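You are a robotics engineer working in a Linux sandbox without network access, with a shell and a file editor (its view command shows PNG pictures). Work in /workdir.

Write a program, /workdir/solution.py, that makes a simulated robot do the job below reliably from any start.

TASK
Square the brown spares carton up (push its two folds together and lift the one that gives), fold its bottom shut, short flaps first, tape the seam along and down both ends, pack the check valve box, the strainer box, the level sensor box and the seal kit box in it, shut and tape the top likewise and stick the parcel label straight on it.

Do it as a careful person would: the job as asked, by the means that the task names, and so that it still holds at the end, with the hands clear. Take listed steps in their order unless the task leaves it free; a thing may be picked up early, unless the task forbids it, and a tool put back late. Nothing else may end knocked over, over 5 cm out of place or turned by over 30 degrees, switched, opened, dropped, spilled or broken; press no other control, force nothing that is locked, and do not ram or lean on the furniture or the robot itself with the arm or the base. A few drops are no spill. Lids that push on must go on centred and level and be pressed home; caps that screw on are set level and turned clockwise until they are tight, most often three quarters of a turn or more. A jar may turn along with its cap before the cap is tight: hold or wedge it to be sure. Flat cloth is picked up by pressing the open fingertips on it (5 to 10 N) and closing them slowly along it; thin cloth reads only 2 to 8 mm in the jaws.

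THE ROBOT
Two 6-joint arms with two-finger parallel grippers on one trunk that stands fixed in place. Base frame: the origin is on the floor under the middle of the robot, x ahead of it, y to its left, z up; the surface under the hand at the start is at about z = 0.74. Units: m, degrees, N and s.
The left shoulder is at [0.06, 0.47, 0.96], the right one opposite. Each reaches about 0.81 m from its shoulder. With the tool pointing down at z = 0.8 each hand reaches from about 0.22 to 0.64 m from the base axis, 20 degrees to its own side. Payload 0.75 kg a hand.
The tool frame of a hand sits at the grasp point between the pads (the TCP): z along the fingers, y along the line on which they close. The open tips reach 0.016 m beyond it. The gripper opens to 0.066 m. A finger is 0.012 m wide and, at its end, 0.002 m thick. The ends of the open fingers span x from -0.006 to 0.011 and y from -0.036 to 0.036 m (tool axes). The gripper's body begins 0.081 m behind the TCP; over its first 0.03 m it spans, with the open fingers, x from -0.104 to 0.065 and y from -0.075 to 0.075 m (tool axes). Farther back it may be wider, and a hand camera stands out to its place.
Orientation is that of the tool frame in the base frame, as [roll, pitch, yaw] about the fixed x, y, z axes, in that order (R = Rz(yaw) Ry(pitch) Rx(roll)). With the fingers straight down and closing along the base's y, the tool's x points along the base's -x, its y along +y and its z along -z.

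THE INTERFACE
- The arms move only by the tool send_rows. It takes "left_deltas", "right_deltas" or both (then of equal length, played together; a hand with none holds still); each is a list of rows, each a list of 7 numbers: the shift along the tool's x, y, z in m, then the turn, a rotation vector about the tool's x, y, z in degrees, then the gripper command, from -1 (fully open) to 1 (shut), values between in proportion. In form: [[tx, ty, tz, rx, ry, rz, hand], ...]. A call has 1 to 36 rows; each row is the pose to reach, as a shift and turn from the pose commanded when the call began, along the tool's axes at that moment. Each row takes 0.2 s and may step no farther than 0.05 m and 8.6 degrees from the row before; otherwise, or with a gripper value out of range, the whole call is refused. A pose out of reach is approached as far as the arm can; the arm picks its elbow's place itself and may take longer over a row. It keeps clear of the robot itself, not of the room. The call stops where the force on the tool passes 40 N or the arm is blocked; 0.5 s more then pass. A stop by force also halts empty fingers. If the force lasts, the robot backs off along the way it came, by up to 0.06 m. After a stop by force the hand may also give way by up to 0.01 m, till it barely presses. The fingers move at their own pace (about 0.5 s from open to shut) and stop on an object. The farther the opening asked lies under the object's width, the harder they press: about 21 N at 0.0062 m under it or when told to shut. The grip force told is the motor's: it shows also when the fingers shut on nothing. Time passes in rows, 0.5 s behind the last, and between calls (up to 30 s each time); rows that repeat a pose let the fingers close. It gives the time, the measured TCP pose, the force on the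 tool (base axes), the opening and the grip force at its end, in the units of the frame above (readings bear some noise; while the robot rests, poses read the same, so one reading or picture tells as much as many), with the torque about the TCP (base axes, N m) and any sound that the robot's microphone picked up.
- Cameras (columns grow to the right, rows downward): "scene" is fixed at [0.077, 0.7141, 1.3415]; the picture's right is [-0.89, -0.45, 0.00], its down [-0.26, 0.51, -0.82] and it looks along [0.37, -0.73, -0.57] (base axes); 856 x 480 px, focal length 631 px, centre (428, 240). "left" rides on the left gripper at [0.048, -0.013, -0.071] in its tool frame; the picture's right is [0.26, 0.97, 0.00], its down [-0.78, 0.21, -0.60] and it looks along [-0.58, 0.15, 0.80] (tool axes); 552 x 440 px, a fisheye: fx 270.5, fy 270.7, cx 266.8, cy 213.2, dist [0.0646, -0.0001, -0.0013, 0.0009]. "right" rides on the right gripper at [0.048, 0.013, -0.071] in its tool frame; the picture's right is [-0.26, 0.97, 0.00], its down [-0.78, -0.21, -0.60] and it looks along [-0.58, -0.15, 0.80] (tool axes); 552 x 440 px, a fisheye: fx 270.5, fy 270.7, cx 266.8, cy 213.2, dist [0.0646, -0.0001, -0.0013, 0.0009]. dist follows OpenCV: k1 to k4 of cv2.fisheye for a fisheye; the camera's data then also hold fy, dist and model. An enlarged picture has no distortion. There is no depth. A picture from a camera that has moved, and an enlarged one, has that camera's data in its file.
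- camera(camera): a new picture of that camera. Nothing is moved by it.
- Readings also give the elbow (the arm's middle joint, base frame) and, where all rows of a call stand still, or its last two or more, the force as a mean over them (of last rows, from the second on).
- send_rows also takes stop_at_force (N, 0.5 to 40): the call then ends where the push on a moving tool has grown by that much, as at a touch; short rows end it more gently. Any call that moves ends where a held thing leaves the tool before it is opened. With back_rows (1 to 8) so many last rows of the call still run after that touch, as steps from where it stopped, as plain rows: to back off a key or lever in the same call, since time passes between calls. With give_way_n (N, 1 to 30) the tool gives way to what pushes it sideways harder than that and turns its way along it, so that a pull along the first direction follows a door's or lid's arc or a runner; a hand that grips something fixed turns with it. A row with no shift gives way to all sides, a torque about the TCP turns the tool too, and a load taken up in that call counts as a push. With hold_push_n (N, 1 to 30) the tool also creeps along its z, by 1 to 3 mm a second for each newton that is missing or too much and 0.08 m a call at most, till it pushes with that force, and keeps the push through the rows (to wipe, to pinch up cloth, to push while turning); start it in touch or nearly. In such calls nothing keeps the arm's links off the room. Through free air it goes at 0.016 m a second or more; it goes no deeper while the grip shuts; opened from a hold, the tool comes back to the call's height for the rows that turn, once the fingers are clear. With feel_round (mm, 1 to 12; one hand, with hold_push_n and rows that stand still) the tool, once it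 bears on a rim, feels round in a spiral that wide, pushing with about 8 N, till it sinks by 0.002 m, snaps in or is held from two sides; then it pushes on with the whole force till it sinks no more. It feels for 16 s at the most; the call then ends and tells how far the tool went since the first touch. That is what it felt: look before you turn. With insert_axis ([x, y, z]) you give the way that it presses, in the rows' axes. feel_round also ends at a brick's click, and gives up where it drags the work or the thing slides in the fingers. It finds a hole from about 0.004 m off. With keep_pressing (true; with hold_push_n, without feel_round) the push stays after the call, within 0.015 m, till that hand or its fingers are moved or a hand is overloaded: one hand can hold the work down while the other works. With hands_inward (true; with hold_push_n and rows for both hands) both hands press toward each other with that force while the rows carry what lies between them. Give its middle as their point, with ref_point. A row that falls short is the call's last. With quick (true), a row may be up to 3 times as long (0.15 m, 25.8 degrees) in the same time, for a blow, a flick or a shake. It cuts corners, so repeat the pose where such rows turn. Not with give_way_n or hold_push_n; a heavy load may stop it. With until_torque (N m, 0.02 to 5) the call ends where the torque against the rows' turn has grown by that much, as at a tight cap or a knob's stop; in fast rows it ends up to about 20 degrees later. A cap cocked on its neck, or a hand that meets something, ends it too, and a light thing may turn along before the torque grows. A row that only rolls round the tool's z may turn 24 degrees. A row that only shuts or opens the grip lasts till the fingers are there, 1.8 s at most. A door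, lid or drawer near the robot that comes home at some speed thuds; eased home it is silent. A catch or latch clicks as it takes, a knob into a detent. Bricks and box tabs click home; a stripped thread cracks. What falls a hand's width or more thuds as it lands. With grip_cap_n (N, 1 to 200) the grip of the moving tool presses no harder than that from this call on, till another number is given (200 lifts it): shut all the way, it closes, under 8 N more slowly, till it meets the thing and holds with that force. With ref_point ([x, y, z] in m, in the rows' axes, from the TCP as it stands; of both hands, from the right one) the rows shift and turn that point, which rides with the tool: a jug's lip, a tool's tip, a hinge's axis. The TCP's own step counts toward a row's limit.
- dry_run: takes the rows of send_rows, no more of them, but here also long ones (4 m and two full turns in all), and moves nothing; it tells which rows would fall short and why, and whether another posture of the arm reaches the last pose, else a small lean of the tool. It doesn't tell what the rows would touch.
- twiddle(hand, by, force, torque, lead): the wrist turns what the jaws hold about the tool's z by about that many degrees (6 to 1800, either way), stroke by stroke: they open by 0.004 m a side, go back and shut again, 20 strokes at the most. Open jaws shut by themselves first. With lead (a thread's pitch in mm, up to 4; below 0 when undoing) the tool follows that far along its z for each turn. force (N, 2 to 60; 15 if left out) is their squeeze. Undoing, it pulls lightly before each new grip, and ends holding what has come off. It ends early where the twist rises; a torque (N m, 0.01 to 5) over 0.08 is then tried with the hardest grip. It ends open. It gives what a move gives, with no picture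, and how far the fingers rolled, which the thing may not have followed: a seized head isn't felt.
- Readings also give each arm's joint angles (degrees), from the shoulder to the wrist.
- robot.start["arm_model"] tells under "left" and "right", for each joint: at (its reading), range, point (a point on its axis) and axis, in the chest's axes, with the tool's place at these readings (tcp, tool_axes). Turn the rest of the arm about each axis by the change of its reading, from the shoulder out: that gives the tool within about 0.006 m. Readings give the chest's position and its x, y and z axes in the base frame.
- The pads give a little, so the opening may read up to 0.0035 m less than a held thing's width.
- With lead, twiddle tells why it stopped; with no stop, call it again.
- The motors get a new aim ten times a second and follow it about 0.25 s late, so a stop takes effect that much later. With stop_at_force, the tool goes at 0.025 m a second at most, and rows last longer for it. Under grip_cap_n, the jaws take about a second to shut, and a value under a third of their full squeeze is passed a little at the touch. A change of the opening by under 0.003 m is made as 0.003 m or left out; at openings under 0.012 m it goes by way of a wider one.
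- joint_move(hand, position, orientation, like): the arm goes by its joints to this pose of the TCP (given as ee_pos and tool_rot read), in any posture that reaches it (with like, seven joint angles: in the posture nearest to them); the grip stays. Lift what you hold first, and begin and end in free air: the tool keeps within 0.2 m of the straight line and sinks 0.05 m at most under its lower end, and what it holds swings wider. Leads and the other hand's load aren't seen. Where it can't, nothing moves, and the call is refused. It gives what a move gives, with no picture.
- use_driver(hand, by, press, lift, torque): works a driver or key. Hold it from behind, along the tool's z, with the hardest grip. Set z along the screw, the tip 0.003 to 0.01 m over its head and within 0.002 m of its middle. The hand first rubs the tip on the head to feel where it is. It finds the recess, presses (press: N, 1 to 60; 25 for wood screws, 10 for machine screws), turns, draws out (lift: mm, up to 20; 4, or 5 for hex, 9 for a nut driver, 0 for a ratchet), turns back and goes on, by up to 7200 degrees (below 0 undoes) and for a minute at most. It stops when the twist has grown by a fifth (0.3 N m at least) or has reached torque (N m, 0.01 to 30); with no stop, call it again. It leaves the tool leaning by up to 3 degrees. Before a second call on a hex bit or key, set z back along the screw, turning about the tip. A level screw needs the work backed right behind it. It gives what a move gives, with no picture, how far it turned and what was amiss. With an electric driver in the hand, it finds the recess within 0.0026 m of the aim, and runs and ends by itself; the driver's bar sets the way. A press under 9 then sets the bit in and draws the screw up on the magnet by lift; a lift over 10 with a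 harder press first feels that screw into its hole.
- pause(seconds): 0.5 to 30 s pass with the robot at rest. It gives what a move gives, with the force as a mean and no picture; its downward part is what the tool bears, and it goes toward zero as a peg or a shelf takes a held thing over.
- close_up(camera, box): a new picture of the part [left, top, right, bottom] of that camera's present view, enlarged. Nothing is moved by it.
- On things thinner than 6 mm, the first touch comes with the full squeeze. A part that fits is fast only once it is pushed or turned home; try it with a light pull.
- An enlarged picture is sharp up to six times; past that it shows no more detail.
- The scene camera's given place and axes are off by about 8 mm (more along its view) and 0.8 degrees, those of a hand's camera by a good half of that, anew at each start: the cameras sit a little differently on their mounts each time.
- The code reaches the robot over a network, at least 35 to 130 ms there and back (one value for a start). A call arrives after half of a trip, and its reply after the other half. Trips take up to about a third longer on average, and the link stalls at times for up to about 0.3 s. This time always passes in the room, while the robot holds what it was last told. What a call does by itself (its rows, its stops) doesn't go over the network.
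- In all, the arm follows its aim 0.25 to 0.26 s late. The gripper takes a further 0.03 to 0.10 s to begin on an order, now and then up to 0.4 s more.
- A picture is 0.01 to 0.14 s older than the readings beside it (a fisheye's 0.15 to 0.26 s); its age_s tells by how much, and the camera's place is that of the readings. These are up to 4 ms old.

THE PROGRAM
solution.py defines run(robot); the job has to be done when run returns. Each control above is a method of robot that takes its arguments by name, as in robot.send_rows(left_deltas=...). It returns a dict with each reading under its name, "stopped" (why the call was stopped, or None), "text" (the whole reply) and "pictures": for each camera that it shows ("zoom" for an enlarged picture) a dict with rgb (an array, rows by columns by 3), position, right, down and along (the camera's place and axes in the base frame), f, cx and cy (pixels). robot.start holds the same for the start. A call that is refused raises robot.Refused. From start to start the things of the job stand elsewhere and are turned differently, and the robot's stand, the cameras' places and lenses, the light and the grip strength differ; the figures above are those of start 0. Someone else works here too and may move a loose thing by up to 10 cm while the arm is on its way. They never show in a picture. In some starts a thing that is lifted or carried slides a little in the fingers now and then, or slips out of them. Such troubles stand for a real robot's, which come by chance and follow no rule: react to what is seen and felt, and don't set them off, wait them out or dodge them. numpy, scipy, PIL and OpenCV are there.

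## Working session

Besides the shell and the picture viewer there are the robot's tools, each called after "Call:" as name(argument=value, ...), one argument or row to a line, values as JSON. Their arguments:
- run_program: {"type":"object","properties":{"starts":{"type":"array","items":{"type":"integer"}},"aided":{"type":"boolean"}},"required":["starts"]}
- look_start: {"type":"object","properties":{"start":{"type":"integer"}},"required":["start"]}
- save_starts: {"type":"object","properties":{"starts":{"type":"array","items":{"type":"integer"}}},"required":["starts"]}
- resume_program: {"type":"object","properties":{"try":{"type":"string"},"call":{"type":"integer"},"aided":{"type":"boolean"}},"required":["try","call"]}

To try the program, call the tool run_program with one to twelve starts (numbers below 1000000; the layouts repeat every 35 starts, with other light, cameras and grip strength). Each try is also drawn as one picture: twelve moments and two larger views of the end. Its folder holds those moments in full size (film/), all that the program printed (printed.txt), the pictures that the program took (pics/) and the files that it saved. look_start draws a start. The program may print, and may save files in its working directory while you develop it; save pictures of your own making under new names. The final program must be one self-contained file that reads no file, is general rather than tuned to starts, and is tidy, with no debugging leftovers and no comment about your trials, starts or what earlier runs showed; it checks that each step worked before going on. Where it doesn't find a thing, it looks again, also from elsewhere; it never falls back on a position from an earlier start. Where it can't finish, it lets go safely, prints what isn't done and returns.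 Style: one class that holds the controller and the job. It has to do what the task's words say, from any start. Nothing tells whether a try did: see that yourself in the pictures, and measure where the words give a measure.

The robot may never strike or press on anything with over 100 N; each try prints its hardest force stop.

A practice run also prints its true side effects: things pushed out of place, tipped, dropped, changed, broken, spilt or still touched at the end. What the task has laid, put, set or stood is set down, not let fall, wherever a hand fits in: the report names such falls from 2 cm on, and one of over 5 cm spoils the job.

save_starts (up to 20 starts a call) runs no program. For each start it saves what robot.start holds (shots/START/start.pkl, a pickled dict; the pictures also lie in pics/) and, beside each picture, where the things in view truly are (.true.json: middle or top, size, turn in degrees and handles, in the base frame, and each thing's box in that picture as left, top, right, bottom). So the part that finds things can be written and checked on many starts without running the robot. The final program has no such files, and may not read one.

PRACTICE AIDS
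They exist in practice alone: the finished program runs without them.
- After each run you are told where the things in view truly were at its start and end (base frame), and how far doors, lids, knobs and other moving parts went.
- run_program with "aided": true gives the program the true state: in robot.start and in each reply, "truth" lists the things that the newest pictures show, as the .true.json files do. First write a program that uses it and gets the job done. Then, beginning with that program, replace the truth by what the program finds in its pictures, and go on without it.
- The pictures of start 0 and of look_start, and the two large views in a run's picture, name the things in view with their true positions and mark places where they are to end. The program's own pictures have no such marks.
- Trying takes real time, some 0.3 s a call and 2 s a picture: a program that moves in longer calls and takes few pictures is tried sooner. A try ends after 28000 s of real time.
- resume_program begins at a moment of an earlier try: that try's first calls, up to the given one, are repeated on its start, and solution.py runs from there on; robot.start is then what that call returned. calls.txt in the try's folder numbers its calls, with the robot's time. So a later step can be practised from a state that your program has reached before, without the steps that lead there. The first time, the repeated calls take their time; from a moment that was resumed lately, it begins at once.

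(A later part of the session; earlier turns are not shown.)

```bash
cd /workdir && wc -l src/*.py dev/*.py && cat src/00_geom.py && cat src/20_motion.py
```

```text
   318 src/00_geom.py
   333 src/10_vision.py
   326 src/20_motion.py
    66 src/30_look.py
   148 src/35_find.py
    77 src/45_plan.py
   193 src/50_carton.py
   127 src/55_boxes.py
   134 src/60_tape.py
    47 src/65_label.py
    54 src/70_job.py
     6 dev/an.py
    12 dev/an_base.py
    51 dev/an_cal.py
    61 dev/an_cal2.py
    22 dev/an_t4.py
     7 dev/an_t5.py
    24 dev/an_tape.py
    28 dev/an_tape2.py
    25 dev/an_tape3.py
   173 dev/base.py
    47 dev/c1.py
     0 dev/consts.py
   117 dev/devtail.py
    26 dev/e1.py
    19 dev/e2.py
    35 dev/e3.py
    28 dev/e4.py
    27 dev/e5.py
    12 dev/lay.py
    62 dev/mock.py
    22 dev/plot_lay.py
    21 dev/plot_plan.py
    13 dev/plot_top.py
     9 dev/t1.py
    30 dev/t2.py
    33 dev/t3.py
     8 dev/t4.py
     0 dev/truthful.py
    36 dev/v0.py
    28 dev/x1.py
    63 dev/x10.py
    68 dev/x11.py
    66 dev/x12.py
    81 dev/x13.py
    91 dev/x14.py
    15 dev/x2.py
    58 dev/x3.py
    47 dev/x4.py
    80 dev/x5.py
    43 dev/x6.py
    46 dev/x7.py
    34 dev/x8.py
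   105 dev/x9.py
    25 dev/y1.py
    15 dev/y2.py
     1 dev/z1.py
    19 dev/z2.py
     2 dev/z3.py
  3664 total
"""Erects, tapes, packs and labels a carton with two soft arms."""
from contextlib import suppress
from functools import lru_cache, partial

import cv2
import numpy as np
from scipy.ndimage import gaussian_filter1d
from scipy.spatial.distance import cdist
from scipy.spatial.transform import Rotation

TABLE = 0.74
PLATE = 0.84
UP = np.array([0.0, 0.0, 1.0])
SIDE = {"left": 1, "right": -1}
SHOULDER = {hand: np.array([0.06, 0.47 * s, 0.96]) for hand, s in SIDE.items()}
OWN_END = {"left": 0, "right": 180}
OTHER = {"left": "right", "right": "left"}
LOW = np.array([-125.0, -104, 2, -175, -105, -175])
HIGH = np.array([135.0, 70, 153, 175, 126, 175])
GIVE = np.array([0.6, 0.21, 0.25, 0.6, 0.5, 0.6])
JAW = 0.066
TIP = 0.016

# What calibration finds for an arm, and how far off that may be: joint offsets (degrees), the joints' flex
# under weight (degrees per N m), and the camera's shift (mm) and turn (degrees) on its mount.
ERRORS = np.array([0, 0, 0, 0, 0, 0, 0, 0.03, 0, 0.1, 0.2, 0, 0, 0, 0, 0, 0, 0])
LEEWAY = np.array([1.2, 0.8, 0.8, 2.5, 2, 2.5, 0.01, 0.08, 0.1, 0.3, 0.4, 0.1, 3, 3, 5, 0.5, 0.5, 0.5])

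# The carton. Its frame lies on the table under its middle, x along the seam toward the left hand.
LONG, WIDE, WALL, FLAP = 0.22, 0.15, 0.096, 0.075
END = 0.113
SHUT = {"bottom": 0.174, "top": 0.1}

# The tape gun as it lies: x along the handle toward the roller, z up.
ROLLER, ROLLER_RADIUS = np.array([0.1415, -0.0505, 0]), 0.012
GUN_HEIGHT, GUN_MASS = 0.029, 0.45
GUN_OUTLINE = np.array([(x, y, z) for z in (-0.027, 0.025) for x, y in (
    (-0.154, -0.017), (-0.016, 0.01), (0, 0.047), (0.037, 0.063), (0.09, 0.03), (0.154, -0.05), (0.135, -0.063))])

# The boxes in packing order, and where each goes in the carton.
BOXES = {"check valve": (0.07, 0.045, 0.035), "strainer": (0.06, 0.04, 0.04),
         "level sensor": (0.08, 0.04, 0.03), "seal kit": (0.055, 0.045, 0.028)}
SLOTS = {"check valve": (0.016, -0.029), "strainer": (0.022, 0.031),
         "level sensor": (-0.055, 0.032), "seal kit": (-0.06, -0.03)}
LABEL, LABEL_HEIGHT = (0.076, 0.114), 0.075


class Trouble(Exception):
    """A step could not be done."""


# ---------------------------------------------------------------- geometry

def vec(*values):
    return np.array(values, float)


def unit(v):
    v = np.asarray(v, float)
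    return v / np.linalg.norm(v, axis=-1, keepdims=True)


def sin(degrees):
    return np.sin(np.radians(degrees))


def cos(degrees):
    return np.cos(np.radians(degrees))


def heading(v):
    return np.degrees(np.arctan2(v[1], v[0]))


def wrap(degrees, period=360):
    return (degrees + period / 2) % period - period / 2


def rx(degrees):
    c, s = cos(degrees), sin(degrees)
    return np.array([[1, 0, 0], [0, c, -s], [0, s, c]])


def ry(degrees):
    c, s = cos(degrees), sin(degrees)
    return np.array([[c, 0, s], [0, 1, 0], [-s, 0, c]])


def rz(degrees):
    c, s = cos(degrees), sin(degrees)
    return np.array([[c, -s, 0], [s, c, 0], [0, 0, 1]])


def turn(rotvec):
    return cv2.Rodrigues(np.radians(np.asarray(rotvec, float)))[0]


def turn_of(matrix):
    return Rotation.from_matrix(matrix[:3, :3]).as_rotvec(degrees=True)


def pose(position=(0, 0, 0), matrix=None):
    frame = np.eye(4)
    frame[:3, 3] = position
    if matrix is not None:
        frame[:3, :3] = matrix
    return frame


def inv(frame):
    return pose(-frame[:3, :3].T @ frame[:3, 3], frame[:3, :3].T)


def carry(frame, points):
    return np.asarray(points, float) @ frame[:3, :3].T + frame[:3, 3]


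def shifted(frame, by):
    return pose(frame[:3, 3] + np.asarray(by, float), frame[:3, :3])


def blend(a, b, share):
    return pose(a[:3, 3] + (b[:3, 3] - a[:3, 3]) * share,
                a[:3, :3] @ turn(turn_of(inv(a) @ b) * share))


def aim(z, x=None, y=None):
    """Axes with the given z, and with x or y as near to the given one as can be."""
    z = unit(z)
    x = unit(np.cross(y, z)) if x is None else unit(x - z * (np.asarray(x) @ z))
    return np.column_stack([x, np.cross(z, x), z])


def tool_at(place, matrix, point=(0, 0, 0)):
    """The tool pose that brings a point of the tool to a place."""
    return pose(np.asarray(place, float) - matrix @ np.asarray(point, float), matrix)


def on_table(x, y, yaw, height=0.0):
    return pose((x, y, TABLE + height), rz(yaw))


def yaw_of(frame):
    return heading(frame[:3, 0])


def place_of(frame):
    return *frame[:2, 3], yaw_of(frame)


def apart(a, b):
    """How far a thing's rim has moved between two of its frames."""
    return np.linalg.norm(a[:2, 3] - b[:2, 3]) + abs(wrap(yaw_of(a) - yaw_of(b))) / 1000


def block(frame, low, high):
    """An obstacle that spans from low to high in a frame."""
    low, high = np.asarray(low, float), np.asarray(high, float)
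    return inv(frame @ pose((low + high) / 2)), (high - low) / 2


def distances(blocks, points):
    """How far each point lies outside each block (below 0: inside)."""
    frames, halves = np.array([b[0] for b in blocks]), np.array([b[1] for b in blocks])
    out = np.abs(points @ frames[:, :3, :3].transpose(0, 2, 1) + frames[:, None, :3, 3]) - halves[:, None]
    return np.linalg.norm(np.maximum(out, 0), axis=2) + np.minimum(out.max(2), 0)


def outline(first, last, half, z=0.02):
    """Points round a rectangle that runs from first to last along x."""
    xs, ys = [np.linspace(a, b, 2 + int((b - a) / 0.025)) for a, b in ((first, last), (-half, half))]
    return np.array([(x, y, z) for x in xs for y in (-half, half)] + [(x, y, z) for x in (first, last) for y in ys])


def leaning(tilt, toward, camera="across"):
    """Tool axes that point down and lean back toward a heading, with the hand's camera across, under or over."""
    back = vec(cos(toward), sin(toward), 0)
    front = {"across": np.cross(UP, back), "under": back - UP, "over": UP - back}[camera]
    return aim(-back * sin(tilt) - UP * cos(tilt), front)


def spread(ways, step, twist):
    """Closely spaced poses along ways of equal length, the same number for each."""
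    poses = [[] for _ in ways]
    for leg in range(len(ways[0]) - 1):
        moves = [inv(way[leg]) @ way[leg + 1] for way in ways]
        count = max(max(np.linalg.norm(m[:3, 3]) / step, np.linalg.norm(turn_of(m)) / twist) for m in moves)
        count = max(1, int(np.ceil(count - 1e-6)))
        for way, some in zip(ways, poses):
            some += [blend(way[leg], way[leg + 1], (i + 1) / count) for i in range(count)]
    return poses


def nudge(values):
    """A small pose from a shift in mm and a turn in degrees."""
    return pose(np.asarray(values[:3]) / 1000, turn(values[3:6]))


ROLLS = (pose(), pose(matrix=rz(180)))
CORNERS = np.array([(x, y, z) for x in (-1, 1) for y in (-1, 1) for z in (-1, 1)])


# -------------------------------------------------------------- kinematics

def links(hand, q):
    """Tool pose, joint axes and joint places at the joint angles q."""
    s = SIDE[hand]
    waist = rz(-s * q[0])
    upper = waist @ ry(q[1])
    fore = upper @ ry(q[2])
    rolled = fore @ rz(-s * q[3])
    bent = rolled @ ry(q[4])
    shoulder = SHOULDER[hand]
    elbow = shoulder + upper @ vec(0.06, 0, 0.3)
    wrist = elbow + 0.3 * fore[:, 2]
    tool = pose(wrist + 0.2 * bent[:, 2], bent @ rz(-s * q[5]))
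    axes = [-s * UP, waist[:, 1], waist[:, 1], -s * fore[:, 2], rolled[:, 1], -s * bent[:, 2]]
    return tool, np.array(axes), np.array([shoulder, shoulder, elbow, wrist, wrist, wrist])


def forward(hand, q):
    return links(hand, q)[0]


def stretch(hand, tool):
    """How far the wrist is from the shoulder."""
    return np.linalg.norm(tool[:3, 3] - 0.2 * tool[:3, 2] - SHOULDER[hand])


def inverse(hand, tool, near=None, margin=3.0):
    """Joint angles for a tool pose (the wrist posture nearest to near), or None."""
    s = SIDE[hand]
    w = tool[:3, 3] - 0.2 * tool[:3, 2] - SHOULDER[hand]
    out, far, upper = np.hypot(w[0], w[1]), np.linalg.norm(w), np.hypot(0.06, 0.3)
    if not 0.1 < far < 0.602:
        return None
    lean = np.degrees(np.arctan2(out, w[2]) - np.arccos((far ** 2 + upper ** 2 - 0.09) / (2 * far * upper)))
    q1, q2 = -s * heading(w), lean - heading((0.3, 0.06))
    q3 = heading((w[2] - upper * cos(lean), out - upper * sin(lean))) % 360 - q2
    m = (rz(-s * q1) @ ry(q2 + q3)).T @ tool[:3, :3]
    q4, q6 = -s * heading(m[:2, 2]), -s * heading((-m[2, 0], m[2, 1]))
    q5 = np.degrees(np.arccos(np.clip(m[2, 2], -1, 1)))
    both = [vec(q1, q2, q3, wrap(q4), q5, wrap(q6)), vec(q1, q2, q3, wrap(q4 + 180), -q5, wrap(q6 + 180))]
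    if near is None:
        q = min(both, key=lambda q: abs(q[3]))
    else:
        q = min(both, key=lambda q: np.abs(q - near)[3:5].sum())
    return q if (q > LOW + margin).all() and (q < HIGH - margin).all() else None


def trace(hand, q, poses):
    """The joint path from q through closely spaced poses, or None."""
    path = [q]
    for tool in poses:
        path.append(inverse(hand, tool, path[-1], 1.5))
        if path[-1] is None or np.abs(path[-1] - path[-2]).max() > 60:
            return None
    return path[1:]


def postures(hand, way):
    """The joint paths along a way, one for each wrist posture that can follow it."""
    q = inverse(hand, way[0], None, -360)
    if q is None:
        return []
    paths = []
    for first in (q, vec(*q[:3], wrap(q[3] + 180), -q[4], wrap(q[5] + 180))):
        path = trace(hand, first, way[:1] + spread([way], 0.03, 10)[0])
        if path and np.abs(path)[:, 4].min() < 12:
            path = trace(hand, first, way[:1] + spread([way], 0.006, 2)[0])
        paths += [np.array(path)] if path else []
    return paths


def strain(path):
    """How near a joint path comes to limits, to a straight elbow or to a straight wrist (0: not near)."""
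    limit = np.minimum(path - LOW, HIGH - path).min()
    return (max(0, 12 - limit) / 6) ** 2 + (max(0, 60 - path[:, 2].min()) / 12) ** 2 + (
        max(0, 20 - np.abs(path[:, 4]).min()) / 10) ** 2


def weight_torques(hand, q, load=None):
    """Torque of the arm's own weight, and of a load (mass, place in the tool), on each joint."""
    tool, axes, places = links(hand, q)
    shoulder, elbow, wrist = places[1:4]
    masses = [(1, 0.80, shoulder + 0.65 * (elbow - shoulder)), (2, 0.32, elbow + 0.35 * (wrist - elbow)),
              (3, 0.41, elbow + 0.85 * (wrist - elbow)), (4, 0.12, carry(tool, (0, 0, -0.15))),
              (5, 0.55, carry(tool, (-0.015, 0, -0.1)))]
    if load is not None:
        masses.append((5, load[0], carry(tool, load[1])))
    torques = np.zeros(6)
    for last, mass, place in masses:
        lever = place - places[:last + 1]
        torques[:last + 1] += 9.81 * mass * (axes[:last + 1, 1] * lever[:, 0] - axes[:last + 1, 0] * lever[:, 1])
    return torques


def push_torques(hand, q, force, point=(0, 0, 0)):
    """The joint torques with which a point of the tool exerts a force."""
    tool, axes, places = links(hand, q)
    return (axes * np.cross(carry(tool, point) - places, force)).sum(1)


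@lru_cache(maxsize=None)
def hand_points(opening=JAW):
    """Outermost points of the gripper in the tool frame."""
    points = []
    for s in (-1, 1):
        points += [(x, s * (opening / 2 + 0.002), 0.016) for x in (-0.006, 0.008)]
        points += [(x, s * (opening / 2 + y), -0.058) for x in (-0.031, 0.028) for y in (0.006, 0.028)]
        points += [(x, s * (opening / 2 + y), -0.02) for x in (-0.018, 0.018) for y in (0.003, 0.014)]
        points += [(x, s * y, z) for x in (-0.025, 0.025) for y, z in ((0.075, -0.078), (0.075, -0.105), (0.045, -0.078))]
        points += [(x, s * 0.025, z) for x in (0.04, 0.072) for z in (-0.066, -0.095)]
        points += [(x, s * 0.022, z) for x in (-0.115, -0.06) for z in (-0.088, -0.135)]
        points += [(x, s * 0.035, z) for x in (-0.035, 0.035) for z in (-0.15, -0.22)]
    return np.array(points)


# ---------------------------------------- the hands' poses at the carton

CHISEL = {"left": (0, 0, TIP), "right": (0, -JAW / 2, TIP)}


def chisel(hand, x, z, tilt=41):
    """A fingertip at a fold of the lying carton: the left jaws are shut, of the open right ones the lower is used."""
    return tool_at((x, 0, z), leaning(tilt, OWN_END[hand]) @ rz(OWN_END[hand]), CHISEL[hand])


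def spindle(hand, out, roll, angle=0.0, toward=0, sense=1):
    """Fingertips on an end wall, for a roll about x: the shut left ones are a pivot, the open right ones turn."""
    if hand == "left":
        return tool_at((out, 0, 0), leaning(55, toward), (0, 0, TIP))
    if roll == 90:
        return tool_at((-out, 0, 0), rx(angle) @ leaning(90, 180) @ rz(180), (0, 0, TIP))
    return tool_at((-out, 0, 0), rx(sense * angle) @ leaning(90 - 14 * cos(angle), 180, "over"), (0, 0, TIP))


def flap_grip(hand, shut, angle, back=0.0, tilt=60):
    """The jaws astride the end of a long flap that is folded in by an angle: the near flap for the left hand."""
    s = SIDE[hand]
    flap = pose((0, s * 0.073, shut - 0.0025), rx(s * angle))
    return flap @ tool_at((s * 0.088, 0, 0.052), leaning(tilt, OWN_END[hand], "over"), (0, 0, back))


def descent(grip):
    """The way of a hand down to a grip, from where its camera sees the thing."""
    return [grip @ pose((0, 0, -0.09)), shifted(grip, UP * 0.06), grip]


def sweep(hand, tools):
    """Points of the hand in all of these poses, with the left jaws shut and the right ones open."""
    return np.vstack([carry(tool, hand_points(JAW * (hand == "right"))) for tool in tools])


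# --------------------------------------------------------------- the robot

class CartonPacker:
    """The controller of both arms, and the job."""

    def __init__(self, robot):
        self.robot = robot
        self.reading = robot.start
        self.heard = []
        self.errors = {hand: ERRORS.copy() for hand in SIDE}
        self.mount = {hand: inv(self.read_pose(hand)) @ camera_pose(robot.start["pictures"][hand]) for hand in SIDE}
        self.table_tint = {}
        self.load = {hand: None for hand in SIDE}
        self.cargo = {hand: np.zeros((0, 3)) for hand in SIDE}
        self.gap = {hand: JAW for hand in SIDE}
        self.push = {hand: np.zeros(3) for hand in SIDE}
        self.tip = {hand: np.zeros(3) for hand in SIDE}
        self.command = {hand: self.read_pose(hand) for hand in SIDE}
        self.goal = {hand: self.joints(hand) for hand in SIDE}
        self.drag = {hand: np.zeros(6) for hand in SIDE}
        self.trim = {hand: np.zeros(6) for hand in SIDE}
        self.adrift = {hand: True for hand in SIDE}
        self.blocks = {"table": [block(pose(), (0, -2, 0), (2, 2, TABLE))],
                       "stand": [block(pose(), (-1, -0.7, 0), (0.18, 0.7, PLATE))]}
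        self.gun_home = None
        self.things, self.forms = {}, {name: model[:1] for name, model in MODELS.items()}
        self.mishaps = {name: [] for name in MODELS}
        self.holding = {hand: None for hand in SIDE}
        self.tries = 0

    # ---- readings

    def call(self, name, **arguments):
        reply = getattr(self.robot, name)(**arguments)
        self.reading = {**self.reading, **reply}
        self.heard += str(reply.get("heard", "")).replace(",", " ").split()
        return reply

    def read_pose(self, hand):
        axes = Rotation.from_euler("xyz", self.reading[hand + "_tool_rot"], degrees=True)
        return pose(self.reading[hand + "_ee_pos"], axes.as_matrix())

    def read_joints(self, hand):
        return np.delete(np.array(self.reading[hand + "_joint angles"], float), 2)

    def joint_error(self, hand, q):
        return self.errors[hand][:6] + self.errors[hand][6:12] * weight_torques(hand, q, self.load[hand])

    def joints(self, hand):
        """The true joint angles, as far as the calibration knows them."""
        q = self.read_joints(hand)
        return q + self.joint_error(hand, q)

    def where(self, hand):
        return forward(hand, self.joints(hand))

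    def aimed(self, hand):
        return forward(hand, self.goal[hand])

    def opening(self, hand):
        return self.reading[hand + "_opening"]

    # ---- motion

    def command_for(self, hand, q, drag, push=(0, 0, 0)):
        """The pose to ask for, so that the joints come to rest at q despite sag, friction and a push."""
        torques = weight_torques(hand, q, self.load[hand])
        sag = vec(0, 0.21, 0.08, 0.6, 0.25, 0) * torques
        friction = vec(0.13, 0.5 + 0.06 * torques[1], 0.25, 0.1, 0.15, 0.15)
        asked = q - self.joint_error(hand, q) - sag + friction * drag + self.trim[hand]
        asked += GIVE * push_torques(hand, q, push, self.tip[hand])
        asked[2] = max(asked[2], 19)
        return forward(hand, asked)

    def anchor(self, hand):
        """Makes the commanded pose known again, in free air."""
        q, self.trim[hand], self.drag[hand] = self.joints(hand), np.zeros(6), np.zeros(6)
        target = self.command_for(hand, q, 0)
        angles = Rotation.from_matrix(target[:3, :3]).as_euler("xyz", degrees=True)
        try:
            reply = self.call("joint_move", hand=hand, position=target[:3, 3].tolist(), orientation=angles.tolist(),
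                              like=np.insert(q, 2, 0).tolist())
        except self.robot.Refused:
            return
        self.command[hand], self.goal[hand], self.adrift[hand] = target, q, bool(reply["stopped"])

    def follow(self, paths, gaps=None, pushes=None, rest=0):
        """Plays joint paths of one or both arms together.

        gaps are the jaws' openings: one value, or a list spread over the path.
        pushes are forces to exert; they build up along the path and then stay.
        """
        moving = max(len(path) for path in paths.values())
        steps = [{} for _ in range(moving + rest)]
        for hand, path in paths.items():
            q, drag = self.goal[hand], self.drag[hand]
            gap = np.atleast_1d((gaps or {}).get(hand, self.gap[hand]))
            push = np.asarray((pushes or {}).get(hand, self.push[hand]), float)
            for i, step in enumerate(steps):
                goal, share = path[min(i, len(path) - 1)], min((i + 1) / moving, 1)
                drag = np.clip(drag + (goal - q) / 0.4, -1, 1)
                force = self.push[hand] + (push - self.push[hand]) * share
                step[hand] = (self.command_for(hand, goal, drag, force), goal, drag, force,
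                              np.interp(share, np.linspace(0, 1, len(gap)), gap))
                q = goal
        stops = 0
        while steps:
            steps = self.bridged(steps)
            stopped = self.send(steps[:36])
            if not stopped:
                steps = steps[36:]
                continue
            stops += 1
            if stops > 1 or "force" not in stopped and "reach" not in stopped:
                raise Trouble(stopped)
            misses = [sum(np.abs(step[hand][1] - self.goal[hand]).sum() for hand in step) for step in steps[:36]]
            steps = steps[int(np.argmin(misses)) + 2 * ("reach" in stopped):]

    def bridged(self, steps):
        """The steps, with more of them wherever one would be too long for a row."""
        hands, out = list(steps[0]), []
        last = {hand: self.command[hand] for hand in hands}
        for step in steps:
            between = spread([[last[hand], step[hand][0]] for hand in hands], 0.045, 8.2)
            out += [{hand: (poses[i], *step[hand][1:]) for hand, poses in zip(hands, between)}
                    for i in range(len(between[0]))]
            last = {hand: step[hand][0] for hand in hands}
        return out

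    def send(self, steps):
        """Sends one call of rows and tells why it stopped, if it did."""
        rows = {}
        for hand in steps[0]:
            moves = [(inv(self.command[hand]) @ step[hand][0], 1 - 2 * step[hand][4] / JAW) for step in steps]
            rows[hand + "_deltas"] = [[*map(float, (*move[:3, 3], *turn_of(move), np.clip(grip, -1, 1)))]
                                      for move, grip in moves]
        reply = self.call("send_rows", **rows)
        stopped = reply["stopped"] or next((key for key in reply if "out of reach" in key), None)
        for hand, step in steps[-1].items():
            self.command[hand], self.goal[hand], self.drag[hand], self.push[hand], self.gap[hand] = step
        for hand in SIDE:
            if stopped and (hand in steps[0] or hand in stopped):
                self.goal[hand], self.adrift[hand], self.push[hand] = self.joints(hand), True, np.zeros(3)
                self.command[hand] = self.read_pose(hand) if reply["stopped"] else self.command_for(
                    hand, self.goal[hand], self.drag[hand])
        return stopped

    def glide(self, left=None, right=None, step=0.02, twist=6.0, rest=1, **options):
        """Moves the tools along straight lines through the given poses."""
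        ways = {hand: way if isinstance(way, list) else [way]
                for hand, way in (("left", left), ("right", right)) if way is not None}
        legs = max(len(way) for way in ways.values())
        ways = {hand: [self.aimed(hand)] + (way + [way[-1]] * legs)[:legs] for hand, way in ways.items()}
        paths = {}
        for hand, poses in zip(ways, spread(list(ways.values()), step, twist)):
            paths[hand] = trace(hand, self.goal[hand], poses)
            if paths[hand] is None:
                raise Trouble(f"the {hand} hand cannot reach {poses[-1][:3, 3].round(3)}")
        self.follow(paths, rest=rest, **options)

    def settle(self, *hands, within=0.002, rounds=3):
        """Trims the command till the tools stand where they are aimed."""
        for _ in range(rounds):
            off = [hand for hand in hands
                   if np.linalg.norm(self.where(hand)[:3, 3] - self.aimed(hand)[:3, 3]) > within]
            if not off:
                break
            for hand in off:
                self.trim[hand] = np.clip(self.trim[hand] + 0.8 * (self.goal[hand] - self.joints(hand)), -1.5, 1.5)
            self.follow({hand: [self.goal[hand]] for hand in off}, rest=1)

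    def jaws(self, left=None, right=None):
        gaps = {hand: gap for hand, gap in (("left", left), ("right", right)) if gap is not None}
        self.follow({hand: [self.goal[hand]] for hand in gaps}, gaps, rest=3)

    def press(self, hand, force):
        """Builds up a force, or lets it go, where the tool stands."""
        self.follow({hand: [self.goal[hand]] * 3}, pushes={hand: force}, rest=1)

    # ---- free travel

    def obstacles(self, without=()):
        return [one for name, some in self.blocks.items() if name not in without for one in some]

    def body(self, hand, q, gap=JAW):
        """Points of the hand, of what it holds and of the forearm, and the thickness round each."""
        tool, _, places = links(hand, q)
        points = np.vstack([carry(tool, np.vstack([hand_points(gap), self.cargo[hand]])),
                            np.linspace(places[2], places[3], 7)])
        return points, 0.04 * (np.arange(len(points)) >= len(points) - 7)

    def room(self, hand, q, without=(), gap=JAW):
        """The free space between an arm and each obstacle, the other arm last."""
        points, thick = self.body(hand, q, gap)
        space = (distances(self.obstacles(without), points) - thick).min(1)
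        others, thicker = self.body(OTHER[hand], self.goal[OTHER[hand]])
        return np.append(space, (cdist(points, others) - thick[:, None] - thicker).min() - 0.02)

    def route(self, hand, goal):
        """Joint waypoints to the goal that keep clear of all obstacles."""
        start, lever = self.goal[hand], vec(10, 10, 8, 4, 4, 3) / 1000
        need = np.minimum(0.03, np.minimum(self.room(hand, start), self.room(hand, goal)) - 0.003)
        known = {}

        def free(a, b):
            key = (*a, *b)
            if key not in known:
                shares = np.linspace(0, 1, 3 + int(np.abs(b - a) @ lever / 0.04))[1:]
                shares = shares[np.argsort(np.abs(shares - 0.5))]
                known[key] = all((self.room(hand, a + (b - a) * share) >= need).all() for share in shares)
            return known[key]

        def exits(q):
            tool = forward(hand, q)
            moves = [UP * 0.06, UP * 0.13, UP * 0.22, -tool[:3, 2] * 0.06, UP * 0.07 - tool[:3, 2] * 0.1]
            found = [inverse(hand, shifted(tool, move), q) for move in moves]
            found += [q - vec(0, more, 0, 0, 0, 0) for more in (15, 30, 50)]
            return [q] + [p for p in found if p is not None and abs(p[3] - q[3]) < 60 and p[1] > -70]

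        ways = [[start, a, b, goal] for a in exits(start) for b in exits(goal)]
        ways.sort(key=lambda way: (np.abs(np.diff(way, axis=0)) @ lever).sum())
        chance = np.random.default_rng(0)
        for way in [ways[i] for i in chance.integers(len(ways), size=400)]:
            middle = (way[1] + way[2]) / 2 + chance.normal(size=6) * (20, 15, 20, 15, 25, 15) - (0, 20, 0, 0, 0, 0)
            ways.append(way[:2] + [np.clip(middle, LOW + (10, 35, 45, 10, 10, 10), HIGH - 20)] + way[2:])
        for way in ways:
            legs = [(a, b) for a, b in zip(way, way[1:]) if a is not b]
            if all(free(a, b) for a, b in legs):
                return [b for _, b in legs]
        raise Trouble(f"the {hand} arm finds no free way")

    def travel(self, hand, goal, gap=None):
        """Moves an arm through free air to joint angles."""
        if self.adrift[hand]:
            self.anchor(hand)
        self.trim[hand], path = np.zeros(6), [self.goal[hand]]
        for end in self.route(hand, goal):
            probes = [forward(hand, q) for q in np.linspace(path[-1], end, 13)]
            moves = [inv(a) @ b for a, b in zip(probes, probes[1:])]
            count = 12 * max(max(np.linalg.norm(m[:3, 3]) / 0.035, np.linalg.norm(turn_of(m)) / 7) for m in moves)
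            count = int(np.ceil(max(count, np.abs(end - path[-1]).max() / 10, 1)))
            path += list(np.linspace(path[-1], end, count + 1)[1:])
        self.follow({hand: path[1:]}, None if gap is None else {hand: gap}, {hand: np.zeros(3)}, rest=1)

    def effort(self, hand, path, without, gap=JAW):
        """How awkward a joint path is: near limits, or near things that are not being worked on."""
        blocks, bodies = self.obstacles(without), [self.body(hand, q, gap) for q in path[::-max(3, len(path) // 12)]]
        return strain(path) + max(np.maximum(0.012 + thick - distances(blocks, points), 0).sum()
                                  for points, thick in bodies) / 0.01

    def easiest(self, hand, ways, costs=None, without=("carton",), gap=JAW):
        """The cost and number of the easiest way, and the joint angles to begin it with."""
        costs = costs or [0] * len(ways)
        options = [(self.effort(hand, path, without, gap) + np.abs(path[0] - self.goal[hand]).sum() / 400 + costs[i],
                    i, path[0]) for i, way in enumerate(ways) for path in postures(hand, way)]
        return min(options, key=lambda option: option[0], default=(np.inf, None, None))

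    def approach(self, hand, *ways, gap=None, **options):
        """Goes to the start of the easiest way, in a posture that can follow it. Tells which way that is."""
        _, which, first = self.easiest(hand, ways, gap=self.gap[hand] if gap is None else gap, **options)
        if first is None:
            raise Trouble(f"the {hand} hand cannot work at {ways[0][-1][:3, 3].round(3)}")
        self.travel(hand, first, gap)
        return which

    def line_up(self, name, tool, stations, gaps, styles=({},)):
        """Brings hands to the first station of a move on a thing, each in the style and roll that suit it best.

        tool(hand, *station, **style) gives a pose; the result is that function with the choices made.
        """
        options, chosen = [(style, roll) for style in styles for roll in ROLLS], {}

        def approach():
            for hand, gap in gaps.items():
                ways = [[tool(hand, *station, **style) @ roll for station in stations] for style, roll in options]
                costs = [styles.index(style) / 6 for style, _ in options]
                chosen[hand] = options[self.approach(hand, *ways, gap=gap, costs=costs, without=(name,))]

        self.close_in(name, gaps, approach)
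        return lambda hand, *station: tool(hand, *station, **chosen[hand][0]) @ chosen[hand][1]

    def both(self, tool, stations, **options):
        self.glide(*[[tool(hand, *station) for station in stations] for hand in SIDE], **options)

    def back_off(self, hand, by):
        self.glide(**{hand: shifted(self.aimed(hand), by)}, step=0.012, pushes={hand: np.zeros(3)})

    def park(self, hand):
        self.travel(hand, vec(-5, -25, 95, 0, 90, 0))
```

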